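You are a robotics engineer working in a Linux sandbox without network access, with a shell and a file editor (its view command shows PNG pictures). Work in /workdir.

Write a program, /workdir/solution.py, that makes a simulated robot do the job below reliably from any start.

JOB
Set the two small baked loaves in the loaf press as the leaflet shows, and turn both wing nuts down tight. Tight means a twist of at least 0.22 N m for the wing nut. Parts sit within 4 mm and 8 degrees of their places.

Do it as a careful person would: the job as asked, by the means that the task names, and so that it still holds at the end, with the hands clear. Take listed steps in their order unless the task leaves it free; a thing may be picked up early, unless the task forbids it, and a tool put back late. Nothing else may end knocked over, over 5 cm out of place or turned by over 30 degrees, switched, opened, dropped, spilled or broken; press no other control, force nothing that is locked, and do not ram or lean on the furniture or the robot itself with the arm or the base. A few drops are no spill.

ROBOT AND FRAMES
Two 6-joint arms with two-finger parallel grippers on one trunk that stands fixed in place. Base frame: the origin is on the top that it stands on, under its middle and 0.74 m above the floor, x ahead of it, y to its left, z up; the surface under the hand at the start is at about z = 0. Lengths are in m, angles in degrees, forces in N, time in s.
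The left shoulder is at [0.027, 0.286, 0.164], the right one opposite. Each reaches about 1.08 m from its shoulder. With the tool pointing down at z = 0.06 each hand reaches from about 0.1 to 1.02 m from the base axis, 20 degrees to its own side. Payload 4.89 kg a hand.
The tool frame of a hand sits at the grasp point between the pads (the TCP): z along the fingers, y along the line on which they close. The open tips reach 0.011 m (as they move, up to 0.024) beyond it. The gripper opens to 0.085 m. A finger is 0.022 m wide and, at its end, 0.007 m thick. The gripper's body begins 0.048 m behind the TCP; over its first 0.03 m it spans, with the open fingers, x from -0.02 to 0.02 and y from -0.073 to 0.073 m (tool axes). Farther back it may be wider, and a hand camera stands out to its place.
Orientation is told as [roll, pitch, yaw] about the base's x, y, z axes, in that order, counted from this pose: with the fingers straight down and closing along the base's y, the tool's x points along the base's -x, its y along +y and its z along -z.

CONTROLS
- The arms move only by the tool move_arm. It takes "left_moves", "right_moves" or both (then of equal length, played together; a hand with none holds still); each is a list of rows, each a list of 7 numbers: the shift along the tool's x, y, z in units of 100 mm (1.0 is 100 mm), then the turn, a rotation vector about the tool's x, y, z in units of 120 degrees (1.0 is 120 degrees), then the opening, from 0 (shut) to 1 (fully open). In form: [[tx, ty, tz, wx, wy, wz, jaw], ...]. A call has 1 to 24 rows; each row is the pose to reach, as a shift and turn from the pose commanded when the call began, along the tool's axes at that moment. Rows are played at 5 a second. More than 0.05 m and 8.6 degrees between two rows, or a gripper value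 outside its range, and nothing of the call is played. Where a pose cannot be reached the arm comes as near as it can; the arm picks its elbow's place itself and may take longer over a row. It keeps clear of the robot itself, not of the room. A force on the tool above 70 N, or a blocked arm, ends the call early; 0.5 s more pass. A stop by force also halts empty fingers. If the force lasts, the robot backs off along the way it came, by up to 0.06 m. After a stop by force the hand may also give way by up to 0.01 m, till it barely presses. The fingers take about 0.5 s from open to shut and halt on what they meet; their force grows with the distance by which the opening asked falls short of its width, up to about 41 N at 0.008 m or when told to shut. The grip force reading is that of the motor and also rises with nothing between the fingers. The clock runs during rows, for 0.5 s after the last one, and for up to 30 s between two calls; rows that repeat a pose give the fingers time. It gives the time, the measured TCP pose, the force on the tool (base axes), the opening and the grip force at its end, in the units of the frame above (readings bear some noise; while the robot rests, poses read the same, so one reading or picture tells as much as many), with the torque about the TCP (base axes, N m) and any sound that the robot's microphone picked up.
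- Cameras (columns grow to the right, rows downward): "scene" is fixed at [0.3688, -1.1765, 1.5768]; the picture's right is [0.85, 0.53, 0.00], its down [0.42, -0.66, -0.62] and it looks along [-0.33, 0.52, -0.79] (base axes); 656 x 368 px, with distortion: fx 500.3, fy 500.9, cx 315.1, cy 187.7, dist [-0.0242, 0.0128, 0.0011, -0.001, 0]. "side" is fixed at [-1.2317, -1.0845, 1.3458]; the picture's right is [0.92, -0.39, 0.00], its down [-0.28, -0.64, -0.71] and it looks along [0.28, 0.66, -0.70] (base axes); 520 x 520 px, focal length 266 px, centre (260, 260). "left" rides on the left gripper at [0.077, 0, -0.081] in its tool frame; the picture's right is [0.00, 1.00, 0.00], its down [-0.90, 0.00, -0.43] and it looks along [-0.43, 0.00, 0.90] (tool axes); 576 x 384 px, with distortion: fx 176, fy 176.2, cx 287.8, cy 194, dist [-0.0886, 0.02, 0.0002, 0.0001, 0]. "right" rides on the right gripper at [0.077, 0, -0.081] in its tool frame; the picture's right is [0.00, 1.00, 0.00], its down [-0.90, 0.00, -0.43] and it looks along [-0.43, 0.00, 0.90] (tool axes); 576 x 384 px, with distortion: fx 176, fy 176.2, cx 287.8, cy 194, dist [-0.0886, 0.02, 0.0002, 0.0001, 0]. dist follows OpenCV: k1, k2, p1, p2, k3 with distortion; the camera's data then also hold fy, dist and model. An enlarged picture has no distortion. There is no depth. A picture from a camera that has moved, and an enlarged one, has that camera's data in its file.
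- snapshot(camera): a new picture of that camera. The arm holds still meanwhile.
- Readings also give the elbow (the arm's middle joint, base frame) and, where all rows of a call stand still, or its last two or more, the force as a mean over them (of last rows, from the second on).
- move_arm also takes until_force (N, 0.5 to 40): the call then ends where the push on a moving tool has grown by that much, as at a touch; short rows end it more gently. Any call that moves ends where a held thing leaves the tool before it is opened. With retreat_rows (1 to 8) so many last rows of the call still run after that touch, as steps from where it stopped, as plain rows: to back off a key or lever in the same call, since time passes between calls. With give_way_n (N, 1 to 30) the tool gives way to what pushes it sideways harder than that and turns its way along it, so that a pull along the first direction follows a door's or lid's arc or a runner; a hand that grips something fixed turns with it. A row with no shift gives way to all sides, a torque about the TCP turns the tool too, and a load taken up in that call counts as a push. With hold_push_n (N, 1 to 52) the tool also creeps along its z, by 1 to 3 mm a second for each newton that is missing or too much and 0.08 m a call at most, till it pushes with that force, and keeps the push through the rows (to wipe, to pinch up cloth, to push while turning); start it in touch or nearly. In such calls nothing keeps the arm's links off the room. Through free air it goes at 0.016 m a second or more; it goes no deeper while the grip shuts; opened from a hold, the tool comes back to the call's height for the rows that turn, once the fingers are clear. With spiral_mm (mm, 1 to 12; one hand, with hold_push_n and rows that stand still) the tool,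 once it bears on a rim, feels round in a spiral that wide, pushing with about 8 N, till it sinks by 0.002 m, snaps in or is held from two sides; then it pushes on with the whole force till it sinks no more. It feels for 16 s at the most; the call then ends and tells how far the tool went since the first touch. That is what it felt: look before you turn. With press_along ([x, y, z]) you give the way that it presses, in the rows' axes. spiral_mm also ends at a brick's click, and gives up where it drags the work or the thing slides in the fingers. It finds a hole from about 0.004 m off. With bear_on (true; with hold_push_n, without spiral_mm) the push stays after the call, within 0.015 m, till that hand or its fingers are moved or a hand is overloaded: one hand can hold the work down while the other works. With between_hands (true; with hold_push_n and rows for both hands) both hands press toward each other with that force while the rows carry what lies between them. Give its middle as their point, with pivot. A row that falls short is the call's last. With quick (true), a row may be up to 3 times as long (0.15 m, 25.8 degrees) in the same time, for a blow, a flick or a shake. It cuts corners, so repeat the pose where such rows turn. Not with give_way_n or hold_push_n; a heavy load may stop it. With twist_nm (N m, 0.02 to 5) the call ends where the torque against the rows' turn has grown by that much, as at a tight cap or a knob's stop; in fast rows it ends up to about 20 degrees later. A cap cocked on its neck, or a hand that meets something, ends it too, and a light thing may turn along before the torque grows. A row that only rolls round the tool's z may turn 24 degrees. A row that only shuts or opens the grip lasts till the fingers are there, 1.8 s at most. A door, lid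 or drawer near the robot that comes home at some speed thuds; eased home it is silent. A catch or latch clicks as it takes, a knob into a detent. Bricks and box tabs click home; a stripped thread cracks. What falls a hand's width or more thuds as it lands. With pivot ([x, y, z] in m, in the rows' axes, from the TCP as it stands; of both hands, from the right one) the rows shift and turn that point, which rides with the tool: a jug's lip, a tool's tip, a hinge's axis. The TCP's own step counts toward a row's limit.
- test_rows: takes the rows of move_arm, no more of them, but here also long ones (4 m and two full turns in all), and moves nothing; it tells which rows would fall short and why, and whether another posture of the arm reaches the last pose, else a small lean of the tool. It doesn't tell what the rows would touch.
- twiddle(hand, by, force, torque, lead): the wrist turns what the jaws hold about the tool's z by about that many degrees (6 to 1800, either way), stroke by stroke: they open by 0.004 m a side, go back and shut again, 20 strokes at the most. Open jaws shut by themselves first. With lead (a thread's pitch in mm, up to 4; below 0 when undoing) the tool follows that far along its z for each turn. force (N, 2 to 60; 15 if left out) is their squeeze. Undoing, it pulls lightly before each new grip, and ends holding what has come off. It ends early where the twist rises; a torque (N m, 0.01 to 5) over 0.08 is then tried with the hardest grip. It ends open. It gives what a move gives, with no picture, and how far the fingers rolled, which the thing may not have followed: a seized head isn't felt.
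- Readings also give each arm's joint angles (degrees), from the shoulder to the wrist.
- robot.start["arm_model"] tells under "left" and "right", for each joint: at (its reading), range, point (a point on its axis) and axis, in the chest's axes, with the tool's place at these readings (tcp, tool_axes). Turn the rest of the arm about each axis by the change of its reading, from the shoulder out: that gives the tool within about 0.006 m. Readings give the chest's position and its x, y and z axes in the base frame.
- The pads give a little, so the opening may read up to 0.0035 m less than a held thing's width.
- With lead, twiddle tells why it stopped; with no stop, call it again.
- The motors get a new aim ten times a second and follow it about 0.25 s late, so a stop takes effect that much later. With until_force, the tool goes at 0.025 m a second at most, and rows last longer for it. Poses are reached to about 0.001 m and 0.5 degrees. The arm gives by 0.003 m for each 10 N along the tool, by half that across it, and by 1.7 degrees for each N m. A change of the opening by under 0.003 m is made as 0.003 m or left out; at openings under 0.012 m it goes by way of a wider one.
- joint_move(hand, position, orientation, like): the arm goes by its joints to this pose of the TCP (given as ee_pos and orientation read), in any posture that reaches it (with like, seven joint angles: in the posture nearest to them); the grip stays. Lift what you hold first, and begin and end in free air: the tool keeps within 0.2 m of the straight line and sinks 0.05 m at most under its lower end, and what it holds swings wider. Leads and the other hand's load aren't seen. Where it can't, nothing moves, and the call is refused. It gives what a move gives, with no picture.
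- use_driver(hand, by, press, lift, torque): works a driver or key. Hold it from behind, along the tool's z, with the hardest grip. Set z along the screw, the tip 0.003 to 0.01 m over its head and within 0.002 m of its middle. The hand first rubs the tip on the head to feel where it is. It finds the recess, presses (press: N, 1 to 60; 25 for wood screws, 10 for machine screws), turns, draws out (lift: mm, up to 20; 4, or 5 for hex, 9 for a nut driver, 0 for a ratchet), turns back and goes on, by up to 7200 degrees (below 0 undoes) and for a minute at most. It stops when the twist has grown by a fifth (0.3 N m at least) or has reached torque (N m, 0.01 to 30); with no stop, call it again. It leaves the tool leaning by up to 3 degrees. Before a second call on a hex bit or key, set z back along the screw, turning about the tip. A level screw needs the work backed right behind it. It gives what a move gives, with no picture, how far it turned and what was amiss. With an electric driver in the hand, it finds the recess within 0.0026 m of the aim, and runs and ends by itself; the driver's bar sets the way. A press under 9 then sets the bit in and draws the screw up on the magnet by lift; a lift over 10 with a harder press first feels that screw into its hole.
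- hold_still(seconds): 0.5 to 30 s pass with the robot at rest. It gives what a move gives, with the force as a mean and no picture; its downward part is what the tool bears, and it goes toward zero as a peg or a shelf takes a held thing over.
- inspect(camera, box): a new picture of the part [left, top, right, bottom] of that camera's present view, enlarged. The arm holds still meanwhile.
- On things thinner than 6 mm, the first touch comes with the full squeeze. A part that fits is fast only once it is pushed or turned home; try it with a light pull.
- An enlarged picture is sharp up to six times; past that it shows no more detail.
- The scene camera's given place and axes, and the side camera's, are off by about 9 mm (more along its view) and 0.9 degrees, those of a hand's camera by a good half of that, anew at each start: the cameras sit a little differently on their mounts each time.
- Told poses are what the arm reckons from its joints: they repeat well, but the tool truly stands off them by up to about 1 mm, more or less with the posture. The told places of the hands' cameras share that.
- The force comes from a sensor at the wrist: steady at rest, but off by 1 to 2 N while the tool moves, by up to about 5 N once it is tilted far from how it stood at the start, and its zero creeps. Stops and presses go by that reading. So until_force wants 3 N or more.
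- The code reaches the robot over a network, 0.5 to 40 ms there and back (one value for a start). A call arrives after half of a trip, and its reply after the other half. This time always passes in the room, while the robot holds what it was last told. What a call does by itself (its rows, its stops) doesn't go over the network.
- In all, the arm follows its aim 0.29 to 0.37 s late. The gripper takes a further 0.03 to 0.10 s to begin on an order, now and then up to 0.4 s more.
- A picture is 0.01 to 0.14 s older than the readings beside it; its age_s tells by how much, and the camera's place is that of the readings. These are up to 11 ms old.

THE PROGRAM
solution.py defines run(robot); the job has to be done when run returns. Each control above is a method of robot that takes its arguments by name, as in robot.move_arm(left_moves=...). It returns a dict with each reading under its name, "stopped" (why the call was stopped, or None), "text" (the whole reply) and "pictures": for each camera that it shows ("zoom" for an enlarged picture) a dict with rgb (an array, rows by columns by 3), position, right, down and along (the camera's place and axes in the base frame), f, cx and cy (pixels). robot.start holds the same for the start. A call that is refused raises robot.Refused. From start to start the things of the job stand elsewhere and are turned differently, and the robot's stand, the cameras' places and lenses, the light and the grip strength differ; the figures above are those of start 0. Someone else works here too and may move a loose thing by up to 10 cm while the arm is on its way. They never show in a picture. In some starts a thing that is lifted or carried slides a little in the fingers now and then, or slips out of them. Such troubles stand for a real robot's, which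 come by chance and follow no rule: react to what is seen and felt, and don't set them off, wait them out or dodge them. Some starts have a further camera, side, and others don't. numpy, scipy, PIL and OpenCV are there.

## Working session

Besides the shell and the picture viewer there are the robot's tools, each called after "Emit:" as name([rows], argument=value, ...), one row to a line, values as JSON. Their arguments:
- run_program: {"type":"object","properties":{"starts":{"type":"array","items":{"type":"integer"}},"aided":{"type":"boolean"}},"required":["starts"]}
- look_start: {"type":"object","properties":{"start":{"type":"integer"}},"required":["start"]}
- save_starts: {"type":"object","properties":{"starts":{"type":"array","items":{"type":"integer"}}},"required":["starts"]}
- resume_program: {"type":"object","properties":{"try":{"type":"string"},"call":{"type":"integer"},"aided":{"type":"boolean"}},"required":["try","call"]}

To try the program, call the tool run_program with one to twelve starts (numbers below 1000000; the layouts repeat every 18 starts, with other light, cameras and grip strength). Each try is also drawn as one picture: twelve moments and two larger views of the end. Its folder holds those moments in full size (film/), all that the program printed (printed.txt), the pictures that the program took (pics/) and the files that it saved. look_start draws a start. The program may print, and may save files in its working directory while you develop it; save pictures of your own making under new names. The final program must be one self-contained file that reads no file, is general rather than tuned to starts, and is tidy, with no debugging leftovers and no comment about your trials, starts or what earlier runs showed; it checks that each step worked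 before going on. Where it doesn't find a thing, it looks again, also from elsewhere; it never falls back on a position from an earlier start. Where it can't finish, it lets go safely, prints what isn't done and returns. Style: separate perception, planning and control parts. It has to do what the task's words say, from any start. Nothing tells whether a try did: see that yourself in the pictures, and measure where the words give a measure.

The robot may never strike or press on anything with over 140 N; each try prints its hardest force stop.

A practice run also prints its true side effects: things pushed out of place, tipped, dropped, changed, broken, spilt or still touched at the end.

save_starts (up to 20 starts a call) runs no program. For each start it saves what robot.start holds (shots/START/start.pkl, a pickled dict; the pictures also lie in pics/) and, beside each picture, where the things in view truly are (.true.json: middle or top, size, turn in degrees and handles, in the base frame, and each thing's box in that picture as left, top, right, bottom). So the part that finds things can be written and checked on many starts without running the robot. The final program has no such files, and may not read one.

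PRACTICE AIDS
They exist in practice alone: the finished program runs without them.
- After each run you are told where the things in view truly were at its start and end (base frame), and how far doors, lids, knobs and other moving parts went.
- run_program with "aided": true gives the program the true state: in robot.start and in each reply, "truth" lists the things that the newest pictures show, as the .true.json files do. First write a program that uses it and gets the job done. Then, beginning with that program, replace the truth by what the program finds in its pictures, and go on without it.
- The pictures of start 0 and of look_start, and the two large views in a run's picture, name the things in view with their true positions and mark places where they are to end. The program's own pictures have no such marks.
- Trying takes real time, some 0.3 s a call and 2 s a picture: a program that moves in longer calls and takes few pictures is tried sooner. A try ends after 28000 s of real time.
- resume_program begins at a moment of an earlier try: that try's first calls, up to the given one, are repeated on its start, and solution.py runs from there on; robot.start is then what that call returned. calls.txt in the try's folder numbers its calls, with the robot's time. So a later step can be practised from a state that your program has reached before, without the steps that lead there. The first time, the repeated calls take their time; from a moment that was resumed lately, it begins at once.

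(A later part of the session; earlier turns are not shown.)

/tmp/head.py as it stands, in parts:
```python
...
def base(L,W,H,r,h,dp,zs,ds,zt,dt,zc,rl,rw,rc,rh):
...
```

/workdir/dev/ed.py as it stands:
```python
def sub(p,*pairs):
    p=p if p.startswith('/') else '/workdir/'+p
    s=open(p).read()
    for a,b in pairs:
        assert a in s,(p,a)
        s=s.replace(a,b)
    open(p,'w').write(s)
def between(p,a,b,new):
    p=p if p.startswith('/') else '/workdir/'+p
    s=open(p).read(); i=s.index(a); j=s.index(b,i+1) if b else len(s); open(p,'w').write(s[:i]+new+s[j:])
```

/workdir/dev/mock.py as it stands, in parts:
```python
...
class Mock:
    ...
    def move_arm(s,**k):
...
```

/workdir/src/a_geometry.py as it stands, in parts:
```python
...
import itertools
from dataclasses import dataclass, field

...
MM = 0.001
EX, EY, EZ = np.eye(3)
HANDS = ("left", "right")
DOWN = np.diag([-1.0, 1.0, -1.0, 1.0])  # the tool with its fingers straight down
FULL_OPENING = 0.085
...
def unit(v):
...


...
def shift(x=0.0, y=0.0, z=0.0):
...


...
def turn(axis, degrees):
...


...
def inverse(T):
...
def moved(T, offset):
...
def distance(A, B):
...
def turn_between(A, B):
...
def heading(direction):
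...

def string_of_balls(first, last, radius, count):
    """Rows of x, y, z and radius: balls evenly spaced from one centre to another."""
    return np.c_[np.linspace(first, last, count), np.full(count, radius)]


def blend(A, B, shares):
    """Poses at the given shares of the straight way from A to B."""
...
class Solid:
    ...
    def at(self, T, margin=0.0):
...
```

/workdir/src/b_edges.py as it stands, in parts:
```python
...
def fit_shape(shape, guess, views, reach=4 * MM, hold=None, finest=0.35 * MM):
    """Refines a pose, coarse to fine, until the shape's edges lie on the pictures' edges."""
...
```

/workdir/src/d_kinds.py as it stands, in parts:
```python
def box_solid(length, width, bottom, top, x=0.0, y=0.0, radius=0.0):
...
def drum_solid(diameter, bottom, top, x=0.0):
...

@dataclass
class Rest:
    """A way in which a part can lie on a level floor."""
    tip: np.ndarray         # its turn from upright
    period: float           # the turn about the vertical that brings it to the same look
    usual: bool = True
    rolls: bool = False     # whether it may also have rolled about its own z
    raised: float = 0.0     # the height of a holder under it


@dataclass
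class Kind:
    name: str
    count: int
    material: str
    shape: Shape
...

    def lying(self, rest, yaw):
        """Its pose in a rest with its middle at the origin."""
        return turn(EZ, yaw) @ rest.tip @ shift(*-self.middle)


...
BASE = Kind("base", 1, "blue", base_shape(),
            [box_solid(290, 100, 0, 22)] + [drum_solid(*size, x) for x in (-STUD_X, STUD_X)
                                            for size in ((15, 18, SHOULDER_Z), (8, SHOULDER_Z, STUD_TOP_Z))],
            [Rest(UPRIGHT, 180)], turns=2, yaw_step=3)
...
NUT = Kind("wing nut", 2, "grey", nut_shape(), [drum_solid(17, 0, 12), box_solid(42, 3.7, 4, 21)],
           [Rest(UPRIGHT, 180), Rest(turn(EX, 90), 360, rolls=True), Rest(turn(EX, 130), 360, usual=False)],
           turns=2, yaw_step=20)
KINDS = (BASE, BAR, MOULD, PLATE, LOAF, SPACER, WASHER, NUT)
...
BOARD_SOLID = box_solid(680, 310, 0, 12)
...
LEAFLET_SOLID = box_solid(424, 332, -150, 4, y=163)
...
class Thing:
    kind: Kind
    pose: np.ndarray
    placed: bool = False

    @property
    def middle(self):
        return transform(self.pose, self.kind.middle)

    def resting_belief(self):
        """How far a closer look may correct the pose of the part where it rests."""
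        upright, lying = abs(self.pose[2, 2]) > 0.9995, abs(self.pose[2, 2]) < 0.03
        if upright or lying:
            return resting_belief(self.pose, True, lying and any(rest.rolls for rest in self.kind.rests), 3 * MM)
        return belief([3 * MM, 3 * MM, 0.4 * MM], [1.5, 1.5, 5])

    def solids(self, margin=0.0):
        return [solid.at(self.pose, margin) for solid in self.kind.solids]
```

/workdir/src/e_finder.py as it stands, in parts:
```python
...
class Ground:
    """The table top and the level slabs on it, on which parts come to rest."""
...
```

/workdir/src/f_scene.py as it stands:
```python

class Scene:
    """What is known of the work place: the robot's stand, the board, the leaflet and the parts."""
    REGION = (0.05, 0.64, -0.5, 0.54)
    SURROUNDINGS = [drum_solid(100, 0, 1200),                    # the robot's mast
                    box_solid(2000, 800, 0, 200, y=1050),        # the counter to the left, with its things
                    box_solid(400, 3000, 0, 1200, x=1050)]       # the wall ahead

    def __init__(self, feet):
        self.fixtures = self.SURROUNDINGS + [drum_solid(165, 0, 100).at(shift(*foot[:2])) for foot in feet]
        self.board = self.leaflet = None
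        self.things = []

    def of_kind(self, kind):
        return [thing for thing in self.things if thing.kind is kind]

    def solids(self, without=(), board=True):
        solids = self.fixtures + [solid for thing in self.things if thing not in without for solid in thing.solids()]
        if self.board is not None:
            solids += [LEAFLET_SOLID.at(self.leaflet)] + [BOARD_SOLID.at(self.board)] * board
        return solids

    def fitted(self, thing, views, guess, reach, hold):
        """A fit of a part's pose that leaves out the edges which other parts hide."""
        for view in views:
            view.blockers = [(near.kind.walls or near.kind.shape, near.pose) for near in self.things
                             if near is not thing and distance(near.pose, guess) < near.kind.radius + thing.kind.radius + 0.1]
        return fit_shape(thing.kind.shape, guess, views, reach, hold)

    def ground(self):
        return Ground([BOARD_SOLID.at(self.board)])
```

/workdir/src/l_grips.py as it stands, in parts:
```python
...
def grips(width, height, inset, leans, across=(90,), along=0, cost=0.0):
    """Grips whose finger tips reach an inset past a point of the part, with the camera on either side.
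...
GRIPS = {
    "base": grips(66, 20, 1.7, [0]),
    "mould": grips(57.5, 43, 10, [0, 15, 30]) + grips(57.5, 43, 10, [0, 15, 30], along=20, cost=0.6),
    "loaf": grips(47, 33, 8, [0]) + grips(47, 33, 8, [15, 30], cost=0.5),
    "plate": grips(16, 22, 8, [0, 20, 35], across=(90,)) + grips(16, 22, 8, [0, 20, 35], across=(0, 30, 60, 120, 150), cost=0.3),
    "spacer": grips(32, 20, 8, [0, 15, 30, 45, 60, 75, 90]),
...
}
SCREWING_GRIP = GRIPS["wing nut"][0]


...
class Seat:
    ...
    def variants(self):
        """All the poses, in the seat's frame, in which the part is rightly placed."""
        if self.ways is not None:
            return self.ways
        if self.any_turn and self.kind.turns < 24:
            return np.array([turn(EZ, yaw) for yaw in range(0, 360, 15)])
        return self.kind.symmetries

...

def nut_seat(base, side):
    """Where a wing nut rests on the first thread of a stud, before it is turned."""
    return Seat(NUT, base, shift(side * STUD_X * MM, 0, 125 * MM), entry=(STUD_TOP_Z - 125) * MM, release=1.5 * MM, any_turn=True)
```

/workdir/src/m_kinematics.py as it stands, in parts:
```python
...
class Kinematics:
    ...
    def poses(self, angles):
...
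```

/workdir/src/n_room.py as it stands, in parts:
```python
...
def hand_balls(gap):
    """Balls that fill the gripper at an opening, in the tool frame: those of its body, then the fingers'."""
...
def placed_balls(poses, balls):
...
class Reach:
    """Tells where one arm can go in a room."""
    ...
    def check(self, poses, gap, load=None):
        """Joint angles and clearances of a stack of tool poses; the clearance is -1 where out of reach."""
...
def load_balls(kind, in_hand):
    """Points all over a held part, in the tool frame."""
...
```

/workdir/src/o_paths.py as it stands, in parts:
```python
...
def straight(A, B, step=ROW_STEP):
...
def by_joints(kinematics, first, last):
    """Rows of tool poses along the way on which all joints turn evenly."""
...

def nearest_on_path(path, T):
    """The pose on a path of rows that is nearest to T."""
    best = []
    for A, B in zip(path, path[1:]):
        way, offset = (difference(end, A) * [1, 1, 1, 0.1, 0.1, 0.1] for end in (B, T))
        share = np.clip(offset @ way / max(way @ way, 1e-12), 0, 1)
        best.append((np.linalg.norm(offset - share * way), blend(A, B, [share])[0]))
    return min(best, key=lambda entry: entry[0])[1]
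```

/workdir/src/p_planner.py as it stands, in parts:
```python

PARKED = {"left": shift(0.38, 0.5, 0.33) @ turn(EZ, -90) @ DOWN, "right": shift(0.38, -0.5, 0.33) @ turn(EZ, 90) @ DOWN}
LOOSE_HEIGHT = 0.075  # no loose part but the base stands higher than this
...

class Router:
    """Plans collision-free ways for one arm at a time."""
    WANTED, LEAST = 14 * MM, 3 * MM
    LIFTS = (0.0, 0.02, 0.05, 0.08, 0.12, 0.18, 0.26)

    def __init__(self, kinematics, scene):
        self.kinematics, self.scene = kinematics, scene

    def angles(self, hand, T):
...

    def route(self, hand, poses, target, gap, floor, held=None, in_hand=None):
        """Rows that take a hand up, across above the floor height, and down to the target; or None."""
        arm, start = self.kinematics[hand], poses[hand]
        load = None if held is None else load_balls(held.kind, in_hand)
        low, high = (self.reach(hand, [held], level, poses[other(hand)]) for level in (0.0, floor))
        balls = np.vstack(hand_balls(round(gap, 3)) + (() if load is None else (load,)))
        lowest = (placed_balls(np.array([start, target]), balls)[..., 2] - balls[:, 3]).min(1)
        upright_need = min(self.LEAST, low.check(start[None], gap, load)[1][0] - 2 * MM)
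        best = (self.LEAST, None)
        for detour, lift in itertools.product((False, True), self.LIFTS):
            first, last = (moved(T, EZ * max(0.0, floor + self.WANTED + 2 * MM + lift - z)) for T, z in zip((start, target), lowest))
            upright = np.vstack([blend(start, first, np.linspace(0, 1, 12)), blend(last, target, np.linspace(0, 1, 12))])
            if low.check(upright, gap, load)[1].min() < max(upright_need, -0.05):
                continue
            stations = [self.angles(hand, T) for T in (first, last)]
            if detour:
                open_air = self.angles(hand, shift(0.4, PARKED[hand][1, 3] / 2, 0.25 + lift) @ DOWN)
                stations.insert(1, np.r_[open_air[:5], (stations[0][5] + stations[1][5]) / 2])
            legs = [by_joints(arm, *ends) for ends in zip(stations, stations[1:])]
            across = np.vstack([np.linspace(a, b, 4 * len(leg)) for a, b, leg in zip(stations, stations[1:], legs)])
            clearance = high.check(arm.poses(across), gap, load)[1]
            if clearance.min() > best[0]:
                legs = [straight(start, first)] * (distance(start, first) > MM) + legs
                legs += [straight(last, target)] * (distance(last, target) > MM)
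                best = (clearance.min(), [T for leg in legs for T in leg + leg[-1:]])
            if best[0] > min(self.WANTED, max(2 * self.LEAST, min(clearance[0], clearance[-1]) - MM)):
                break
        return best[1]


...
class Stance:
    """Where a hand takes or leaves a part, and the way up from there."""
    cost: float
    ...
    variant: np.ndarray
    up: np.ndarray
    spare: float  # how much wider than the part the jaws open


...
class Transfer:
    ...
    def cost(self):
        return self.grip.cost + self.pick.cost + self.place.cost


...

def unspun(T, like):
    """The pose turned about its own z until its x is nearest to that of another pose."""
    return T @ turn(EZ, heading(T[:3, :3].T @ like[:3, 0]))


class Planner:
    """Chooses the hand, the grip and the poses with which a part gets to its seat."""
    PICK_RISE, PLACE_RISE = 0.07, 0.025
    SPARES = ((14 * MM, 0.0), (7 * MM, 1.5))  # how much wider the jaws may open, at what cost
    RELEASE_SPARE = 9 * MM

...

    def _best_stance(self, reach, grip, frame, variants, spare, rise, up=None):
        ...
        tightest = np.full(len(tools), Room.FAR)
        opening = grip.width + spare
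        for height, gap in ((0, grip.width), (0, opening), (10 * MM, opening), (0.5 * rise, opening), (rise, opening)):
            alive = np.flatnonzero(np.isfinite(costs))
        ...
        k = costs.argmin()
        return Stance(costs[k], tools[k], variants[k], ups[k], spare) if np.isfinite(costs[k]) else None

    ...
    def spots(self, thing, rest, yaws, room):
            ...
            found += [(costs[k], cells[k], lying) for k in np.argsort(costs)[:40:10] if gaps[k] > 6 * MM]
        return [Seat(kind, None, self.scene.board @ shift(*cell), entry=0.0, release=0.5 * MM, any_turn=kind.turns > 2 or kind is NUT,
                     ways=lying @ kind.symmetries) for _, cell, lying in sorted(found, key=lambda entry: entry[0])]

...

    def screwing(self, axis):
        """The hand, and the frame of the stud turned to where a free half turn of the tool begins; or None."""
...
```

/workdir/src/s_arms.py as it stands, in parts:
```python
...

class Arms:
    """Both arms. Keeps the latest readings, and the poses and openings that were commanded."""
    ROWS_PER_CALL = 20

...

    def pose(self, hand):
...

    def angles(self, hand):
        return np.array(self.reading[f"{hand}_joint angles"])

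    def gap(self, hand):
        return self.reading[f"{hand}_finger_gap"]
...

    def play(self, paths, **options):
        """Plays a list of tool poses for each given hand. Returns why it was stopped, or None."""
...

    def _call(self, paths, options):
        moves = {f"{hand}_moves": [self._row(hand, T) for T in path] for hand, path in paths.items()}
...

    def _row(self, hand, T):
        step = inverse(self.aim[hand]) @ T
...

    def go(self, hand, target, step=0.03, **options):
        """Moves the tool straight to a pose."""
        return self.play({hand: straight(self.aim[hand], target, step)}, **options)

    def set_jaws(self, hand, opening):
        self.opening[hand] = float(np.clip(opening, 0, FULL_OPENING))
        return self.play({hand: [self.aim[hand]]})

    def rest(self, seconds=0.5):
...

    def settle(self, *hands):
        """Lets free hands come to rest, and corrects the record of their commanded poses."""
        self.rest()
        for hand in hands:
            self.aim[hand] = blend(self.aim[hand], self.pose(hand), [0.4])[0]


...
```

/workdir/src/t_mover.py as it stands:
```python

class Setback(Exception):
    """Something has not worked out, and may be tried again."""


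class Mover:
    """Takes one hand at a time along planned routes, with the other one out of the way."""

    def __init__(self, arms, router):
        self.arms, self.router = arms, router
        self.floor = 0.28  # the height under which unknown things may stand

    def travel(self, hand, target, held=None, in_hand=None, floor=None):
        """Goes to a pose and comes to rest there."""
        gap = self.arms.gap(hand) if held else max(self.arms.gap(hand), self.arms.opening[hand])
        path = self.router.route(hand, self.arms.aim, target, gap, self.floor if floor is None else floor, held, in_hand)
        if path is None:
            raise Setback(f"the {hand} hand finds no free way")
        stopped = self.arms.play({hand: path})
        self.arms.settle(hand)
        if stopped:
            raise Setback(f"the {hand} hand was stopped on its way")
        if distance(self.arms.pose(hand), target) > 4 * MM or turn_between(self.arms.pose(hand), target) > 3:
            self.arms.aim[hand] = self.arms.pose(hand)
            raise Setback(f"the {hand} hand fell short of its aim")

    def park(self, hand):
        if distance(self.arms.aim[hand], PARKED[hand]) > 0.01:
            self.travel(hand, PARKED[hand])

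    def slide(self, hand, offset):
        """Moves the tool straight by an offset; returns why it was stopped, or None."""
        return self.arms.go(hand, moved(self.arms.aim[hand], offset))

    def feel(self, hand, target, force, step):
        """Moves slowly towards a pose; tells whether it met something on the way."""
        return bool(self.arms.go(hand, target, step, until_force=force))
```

```bash
cd /workdir && cp -r src /tmp/src_bak1 && python3 - <<'E'
exec(open('dev/ed.py').read())
sub('src/a_geometry.py',('from dataclasses import dataclass, field','from dataclasses import dataclass'))
sub('src/d_kinds.py',('''    pose: np.ndarray
    placed: bool = False

    @property
    def middle''','''    pose: np.ndarray = None  # where it is, or was last seen
    lost: bool = False
    placed: bool = False

    @property
    def middle'''))
open('src/f_scene.py','w').write('''

class Scene:
    """What is known of the work place: the robot's stand, the board, the leaflet and the parts."""
    REGION = (0.05, 0.64, -0.5, 0.54)
    SURROUNDINGS = [drum_solid(100, 0, 1200),                    # the robot's mast
                    box_solid(2000, 800, 0, 200, y=1050),        # the counter to the left, with its things
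                    box_solid(400, 3000, 0, 1200, x=1050)]       # the wall ahead
    LOOSE_HEIGHT, PRESS_HEIGHT, LEAFLET_HEIGHT = 0.075, 0.17, 0.28

    def __init__(self, feet):
        self.fixtures = self.SURROUNDINGS + [drum_solid(165, 0, 100).at(shift(*foot[:2])) for foot in feet]
        self.board = self.leaflet = None
        self.things = [Thing(kind, lost=True) for kind in KINDS for _ in range(kind.count)]
        self.base = self.of_kind(BASE)[0]

    def of_kind(self, kind):
        return [thing for thing in self.things if thing.kind is kind]

    def known(self, without=()):
        return [thing for thing in self.things if not thing.lost and thing not in without]

    def unknown_height(self):
        """The height under which things may stand that are not where they are thought to be."""
        return self.LEAFLET_HEIGHT if self.leaflet is None else self.PRESS_HEIGHT if self.base.lost else self.LOOSE_HEIGHT

    def solids(self, without=(), board=True):
        solids = self.fixtures + [solid for thing in self.known(without) for solid in thing.solids()]
        if self.leaflet is not None:
            solids += [LEAFLET_SOLID.at(self.leaflet)] + [BOARD_SOLID.at(self.board)] * board
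        return solids

    def ground(self):
        return Ground([BOARD_SOLID.at(self.board)])

    def fitted(self, thing, views, guess, reach, hold):
        """A fit of a part's pose that leaves out the edges which other parts hide."""
        for view in views:
            view.blockers = [(near.kind.walls or near.kind.shape, near.pose) for near in self.known([thing])
                             if distance(near.pose, guess) < near.kind.radius + thing.kind.radius + 0.1]
        fit = fit_shape(thing.kind.shape, guess, views, reach, hold)
        if thing.kind.is_round:
            fit.pose = unspun(fit.pose, guess)
        return fit

    def lose(self, thing):
        """Marks a part as one to be searched for. What has been placed on the base is lost along with it."""
        for other_thing in self.things:
            other_thing.lost |= other_thing is thing or (thing is self.base and other_thing.placed)

    def record(self, thing, T):
        """Notes where a part has been found. What has been placed on the base has moved along with it."""
        if thing is self.base and thing.pose is not None:
            T = min(T @ BASE.symmetries, key=lambda variant: turn_between(variant, thing.pose))
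            for rider in self.things:
                if rider.placed and rider is not thing:
                    rider.pose, rider.lost = T @ inverse(thing.pose) @ rider.pose, False
        thing.pose, thing.lost = T, False
''')
sub('src/d_kinds.py',('''    def lying(self, rest, yaw):''','''    @property
    def is_round(self):
        return self.turns > 2

    def lying(self, rest, yaw):'''))
sub('src/l_grips.py',('self.any_turn and self.kind.turns < 24','self.any_turn and not self.kind.is_round'),
 ('''SCREWING_GRIP = GRIPS["wing nut"][0]
''','''SCREWING_GRIP = GRIPS["wing nut"][0]           # by the tips of the wings
FORK_GRIP = grips(21, 16.8, 6.7, [0])[0]       # loosely astride the wings, which then bear on the fingers' edges
'''),
 ('''def nut_seat(base, side):''','''def nut_seat(base, side):'''))
sub('src/a_geometry.py',('''def string_of_balls''','''def unspun(T, like):
    """The pose turned about its own z until its x is nearest to that of another pose."""
    return T @ turn(EZ, heading(T[:3, :3].T @ like[:3, 0]))


def other(hand):
    return HANDS[hand == "left"]


def string_of_balls'''))
between('src/p_planner.py','PARKED =','class Router','''PARKED = {"left": shift(0.3, 0.26, 0.56) @ turn(EZ, -90) @ DOWN, "right": shift(0.3, -0.26, 0.56) @ turn(EZ, 90) @ DOWN}


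''')
between('src/p_planner.py','def unspun','class Planner','')
between('src/p_planner.py','    def route(self','@dataclass','''    def routes(self, hand, poses, target, gap, load=None):
        """Rows that take a hand up, across and down to the target, for each free way; the better ones first."""
        arm, start = self.kinematics[hand], poses[hand]
        held, points = (None, None) if load is None else (load.thing, load.balls)
        floor = 0.0 if held is self.scene.base else self.scene.unknown_height()
        low, high = (self.reach(hand, [held], level, poses[other(hand)]) for level in (0.0, floor))
        balls = np.vstack(hand_balls(round(gap, 3)) + (() if load is None else (points,)))
        lowest = (placed_balls(np.array([start, target]), balls)[..., 2] - balls[:, 3]).min(1)
        upright_need = max(-0.05, min(self.LEAST, low.check(np.array([start, target]), gap, points)[1].min() - 2 * MM))
        narrow = []
        for detour, lift in itertools.product((False, True), self.LIFTS):
            first, last = (moved(T, EZ * max(0.0, floor + self.WANTED + 2 * MM + lift - z)) for T, z in zip((start, target), lowest))
            upright = np.vstack([blend(start, first, np.linspace(0, 1, 12)), blend(last, target, np.linspace(0, 1, 12))])
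            if low.check(upright, gap, points)[1].min() < upright_need:
                continue
            stations = [self.angles(hand, T) for T in (first, last)]
            if detour:
                open_air = self.angles(hand, shift(0.4, PARKED[hand][1, 3], 0.25 + lift) @ DOWN)
                stations.insert(1, np.r_[open_air[:5], (stations[0][5] + stations[1][5]) / 2])
            legs = [by_joints(arm, *ends) for ends in zip(stations, stations[1:])]
            across = np.vstack([np.linspace(a, b, 4 * len(leg)) for a, b, leg in zip(stations, stations[1:], legs)])
            clearance = high.check(arm.poses(across), gap, points)[1]
            at_ends = min(clearance[0], clearance[-1]) - MM
            legs = [straight(start, first)] * (distance(start, first) > MM) + legs
            legs += [straight(last, target)] * (distance(last, target) > MM)
            path = [T for leg in legs for T in leg + leg[-1:]]
            if clearance.min() > min(self.WANTED, max(2 * self.LEAST, at_ends)):
                yield path
            elif clearance.min() > min(self.LEAST, max(at_ends, Reach.BLOCKED)):
                narrow.append((clearance.min(), path))
        yield from (path for _, path in sorted(narrow, key=lambda entry: -entry[0]))


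''')
between('src/p_planner.py','    def screwing(',None,'''    def turnings(self, axis, grip, gap, yaws, sweep):
        """The hands and yaws from which a grip has room to turn clockwise about an axis, the best first."""
        found = []
        for hand in HANDS:
            reach = self.router.reach(hand, self.scene.of_kind(NUT))
            for first in yaws:
                tools = np.array([axis @ turn(EZ, yaw) @ grip.tool for yaw in np.linspace(first, first - sweep, 13)])
                angles, clearance = reach.check(tools, gap)
                rolls = angles[:, 5]
                if np.ptp(rolls) < sweep + 5 and clearance.min() > MM:
                    found.append((1e-5 * np.abs(rolls).max() + 0.01 * distance(axis, PARKED[hand]) - clearance.min(), hand, first))
        return [entry[1:] for entry in sorted(found)]
''')
sub('src/p_planner.py',('any_turn=kind.turns > 2 or kind is NUT','any_turn=kind.is_round or kind is NUT'),
 ('''@dataclass
class Stance:''','''@dataclass
class Load:
    """A part in a hand."""
    hand: str
    thing: Thing
    in_hand: np.ndarray  # its pose in the tool frame
    width: float

    @property
    def balls(self):
        return load_balls(self.thing.kind, self.in_hand)


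@dataclass
class Stance:'''),
 ('''        return self.grip.cost + self.pick.cost + self.place.cost
''','''        return self.grip.cost + self.pick.cost + self.place.cost
'''),
 ('''    up: np.ndarray
    spare: float  # how much wider than the part the jaws open
''','''    rise: np.ndarray
    opening: float

    @property
    def up(self):
        return unit(self.rise)

    @property
    def above(self):
        return moved(self.tool, self.rise)
'''),
 ('Stance(costs[k], tools[k], variants[k], ups[k], spare)','Stance(costs[k], tools[k], variants[k], rise * ups[k], opening)'),
 ('opening = grip.width + spare\n','opening = min(grip.width + spare, FULL_OPENING)\n'))

sub('src/s_arms.py',('''class Arms:
''','''class Setback(Exception):
    """Something has not worked out, and may be tried again."""


class Arms:
'''))
between('src/s_arms.py','    def _call(','    def _row(','''    def can_play(self, hand, path):
        """Whether the robot itself expects to reach each of a few poses, one after the other."""
        try:
            reply = self.robot.test_rows(**{f"{hand}_moves": [self._row(hand, T) for T in path]})
        except self.robot.Refused:
            return True
        return "every row is in reach" in reply["text"]

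    def _call(self, hand, path, options):
        try:
            self.reading = self.robot.move_arm(**{f"{hand}_moves": [self._row(hand, T) for T in path]}, **options)
        except self.robot.Refused as refusal:
            raise Setback(f"the robot refused a move: {refusal}") from refusal
        stopped, now = self.reading["stopped"], self.pose(hand)
        slack = 1 if "out of reach" in self.reading["text"] else 4
        if stopped and "on the row's line" in stopped:
            self.aim[hand] = nearest_on_path([self.aim[hand]] + path, now)
        elif stopped or "hold_push_n" in options:
            self.aim[hand] = now
        elif distance(now, path[-1]) > 3 * MM * slack or turn_between(now, path[-1]) > 1.5 * slack:
            self.aim[hand] = now
            raise Setback(f"the {hand} hand fell short of its aim")
        else:
            self.aim[hand] = path[-1]
        return stopped

''')
between('src/s_arms.py','    def play(','    def can_play(','''    def play(self, hand, path, **options):
        """Plays a list of tool poses. Returns why it was stopped, or None."""
        for part in np.array_split(np.arange(len(path)), -(-len(path) // self.ROWS_PER_CALL)):
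            stopped = self._call(hand, [path[i] for i in part], options)
            if stopped:
                return stopped
        return None

''')
sub('src/s_arms.py',('self.play({hand: straight(self.aim[hand], target, step)}, **options)','self.play(hand, straight(self.aim[hand], target, step), **options)'),
 ('self.play({hand: [self.aim[hand]]})','self.play(hand, [self.aim[hand]])'),('ROWS_PER_CALL = 20','ROWS_PER_CALL = 24'),
 ('''    def settle(self, *hands):
        """Lets free hands come to rest, and corrects the record of their commanded poses."""
        self.rest()
        for hand in hands:
            self.aim[hand] = blend(self.aim[hand], self.pose(hand), [0.4])[0]
''','''    def settle(self, hand):
        """Lets a free hand come to rest, and corrects the record of its commanded pose."""
        self.rest()
        self.aim[hand] = blend(self.aim[hand], self.pose(hand), [0.4])[0]
'''),
 ('''    def angles(self, hand):
        return np.array(self.reading[f"{hand}_joint angles"])

''',''))
sub('src/o_paths.py',('def nearest_on_path','''def thinned(path, count):
    """At most count poses of a path, evenly spread and ending with its last."""
    return [path[i] for i in np.unique(np.linspace(len(path) - 1, 0, count, endpoint=False).round().astype(int))]


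def nearest_on_path'''))
open('src/t_mover.py','w').write('''

class Mover:
    """Takes one hand at a time along planned routes, with the other one out of the way."""
    ROUTES_TRIED = 6

    def __init__(self, arms, router):
        self.arms, self.router = arms, router
        self.load = None

    def _routes(self, hand, target):
        load = self.load if self.load and self.load.hand == hand else None
        gap = max(self.arms.gap(hand), self.arms.opening[hand])
        return itertools.islice(self.router.routes(hand, self.arms.aim, target, gap, load), self.ROUTES_TRIED)

    def way(self, hand, target, onward=()):
        """A route to a pose that the robot expects to manage, as it does the poses after it; or None."""
        room = Arms.ROWS_PER_CALL - len(onward)
        return next((path for path in self._routes(hand, target) if self.arms.can_play(hand, thinned(path, room) + list(onward))), None)

    def travel(self, hand, target):
        """Goes to a pose and comes to rest there."""
        path = self.way(hand, target)
        if path is None:
            raise Setback(f"the {hand} hand finds no free way")
        stopped = self.arms.play(hand, path)
        self.arms.settle(hand)
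        if stopped:
            raise Setback(f"the {hand} hand was stopped on its way")

    def park(self, hand):
        if distance(self.arms.aim[hand], PARKED[hand]) > 0.01:
            self.travel(hand, PARKED[hand])

    def rehearses(self, transfer):
        """Whether there are ways for the whole of a transfer."""
        hand, pick, place = transfer.hand, transfer.pick, transfer.place
        self.park(other(hand))
        load = Load(hand, transfer.thing, inverse(transfer.grip.tool), transfer.grip.width)
        lifted = {**self.arms.aim, hand: moved(pick.tool, Planner.FIRST_LIFT * EZ)}
        carries = itertools.islice(self.router.routes(hand, lifted, place.above, load.width, load), 2)
        return any(self.way(hand, pick.above, [pick.tool, *thinned(carry, 12), place.tool]) for carry in carries)

    def slide(self, hand, offset, step=0.03):
        """Moves the tool straight by an offset."""
        self.arms.go(hand, moved(self.arms.aim[hand], offset), step)

    def feel(self, hand, target, force, step):
        """Moves slowly towards a pose; tells whether it met something on the way."""
        return bool(self.arms.go(hand, target, step, until_force=force))
''')
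sub('src/p_planner.py',('    PICK_RISE, PLACE_RISE = 0.07, 0.025\n','    PICK_RISE, FIRST_LIFT, PLACE_RISE = 0.07, 0.02, 0.025\n'))
E
```

```text
(no output)
```

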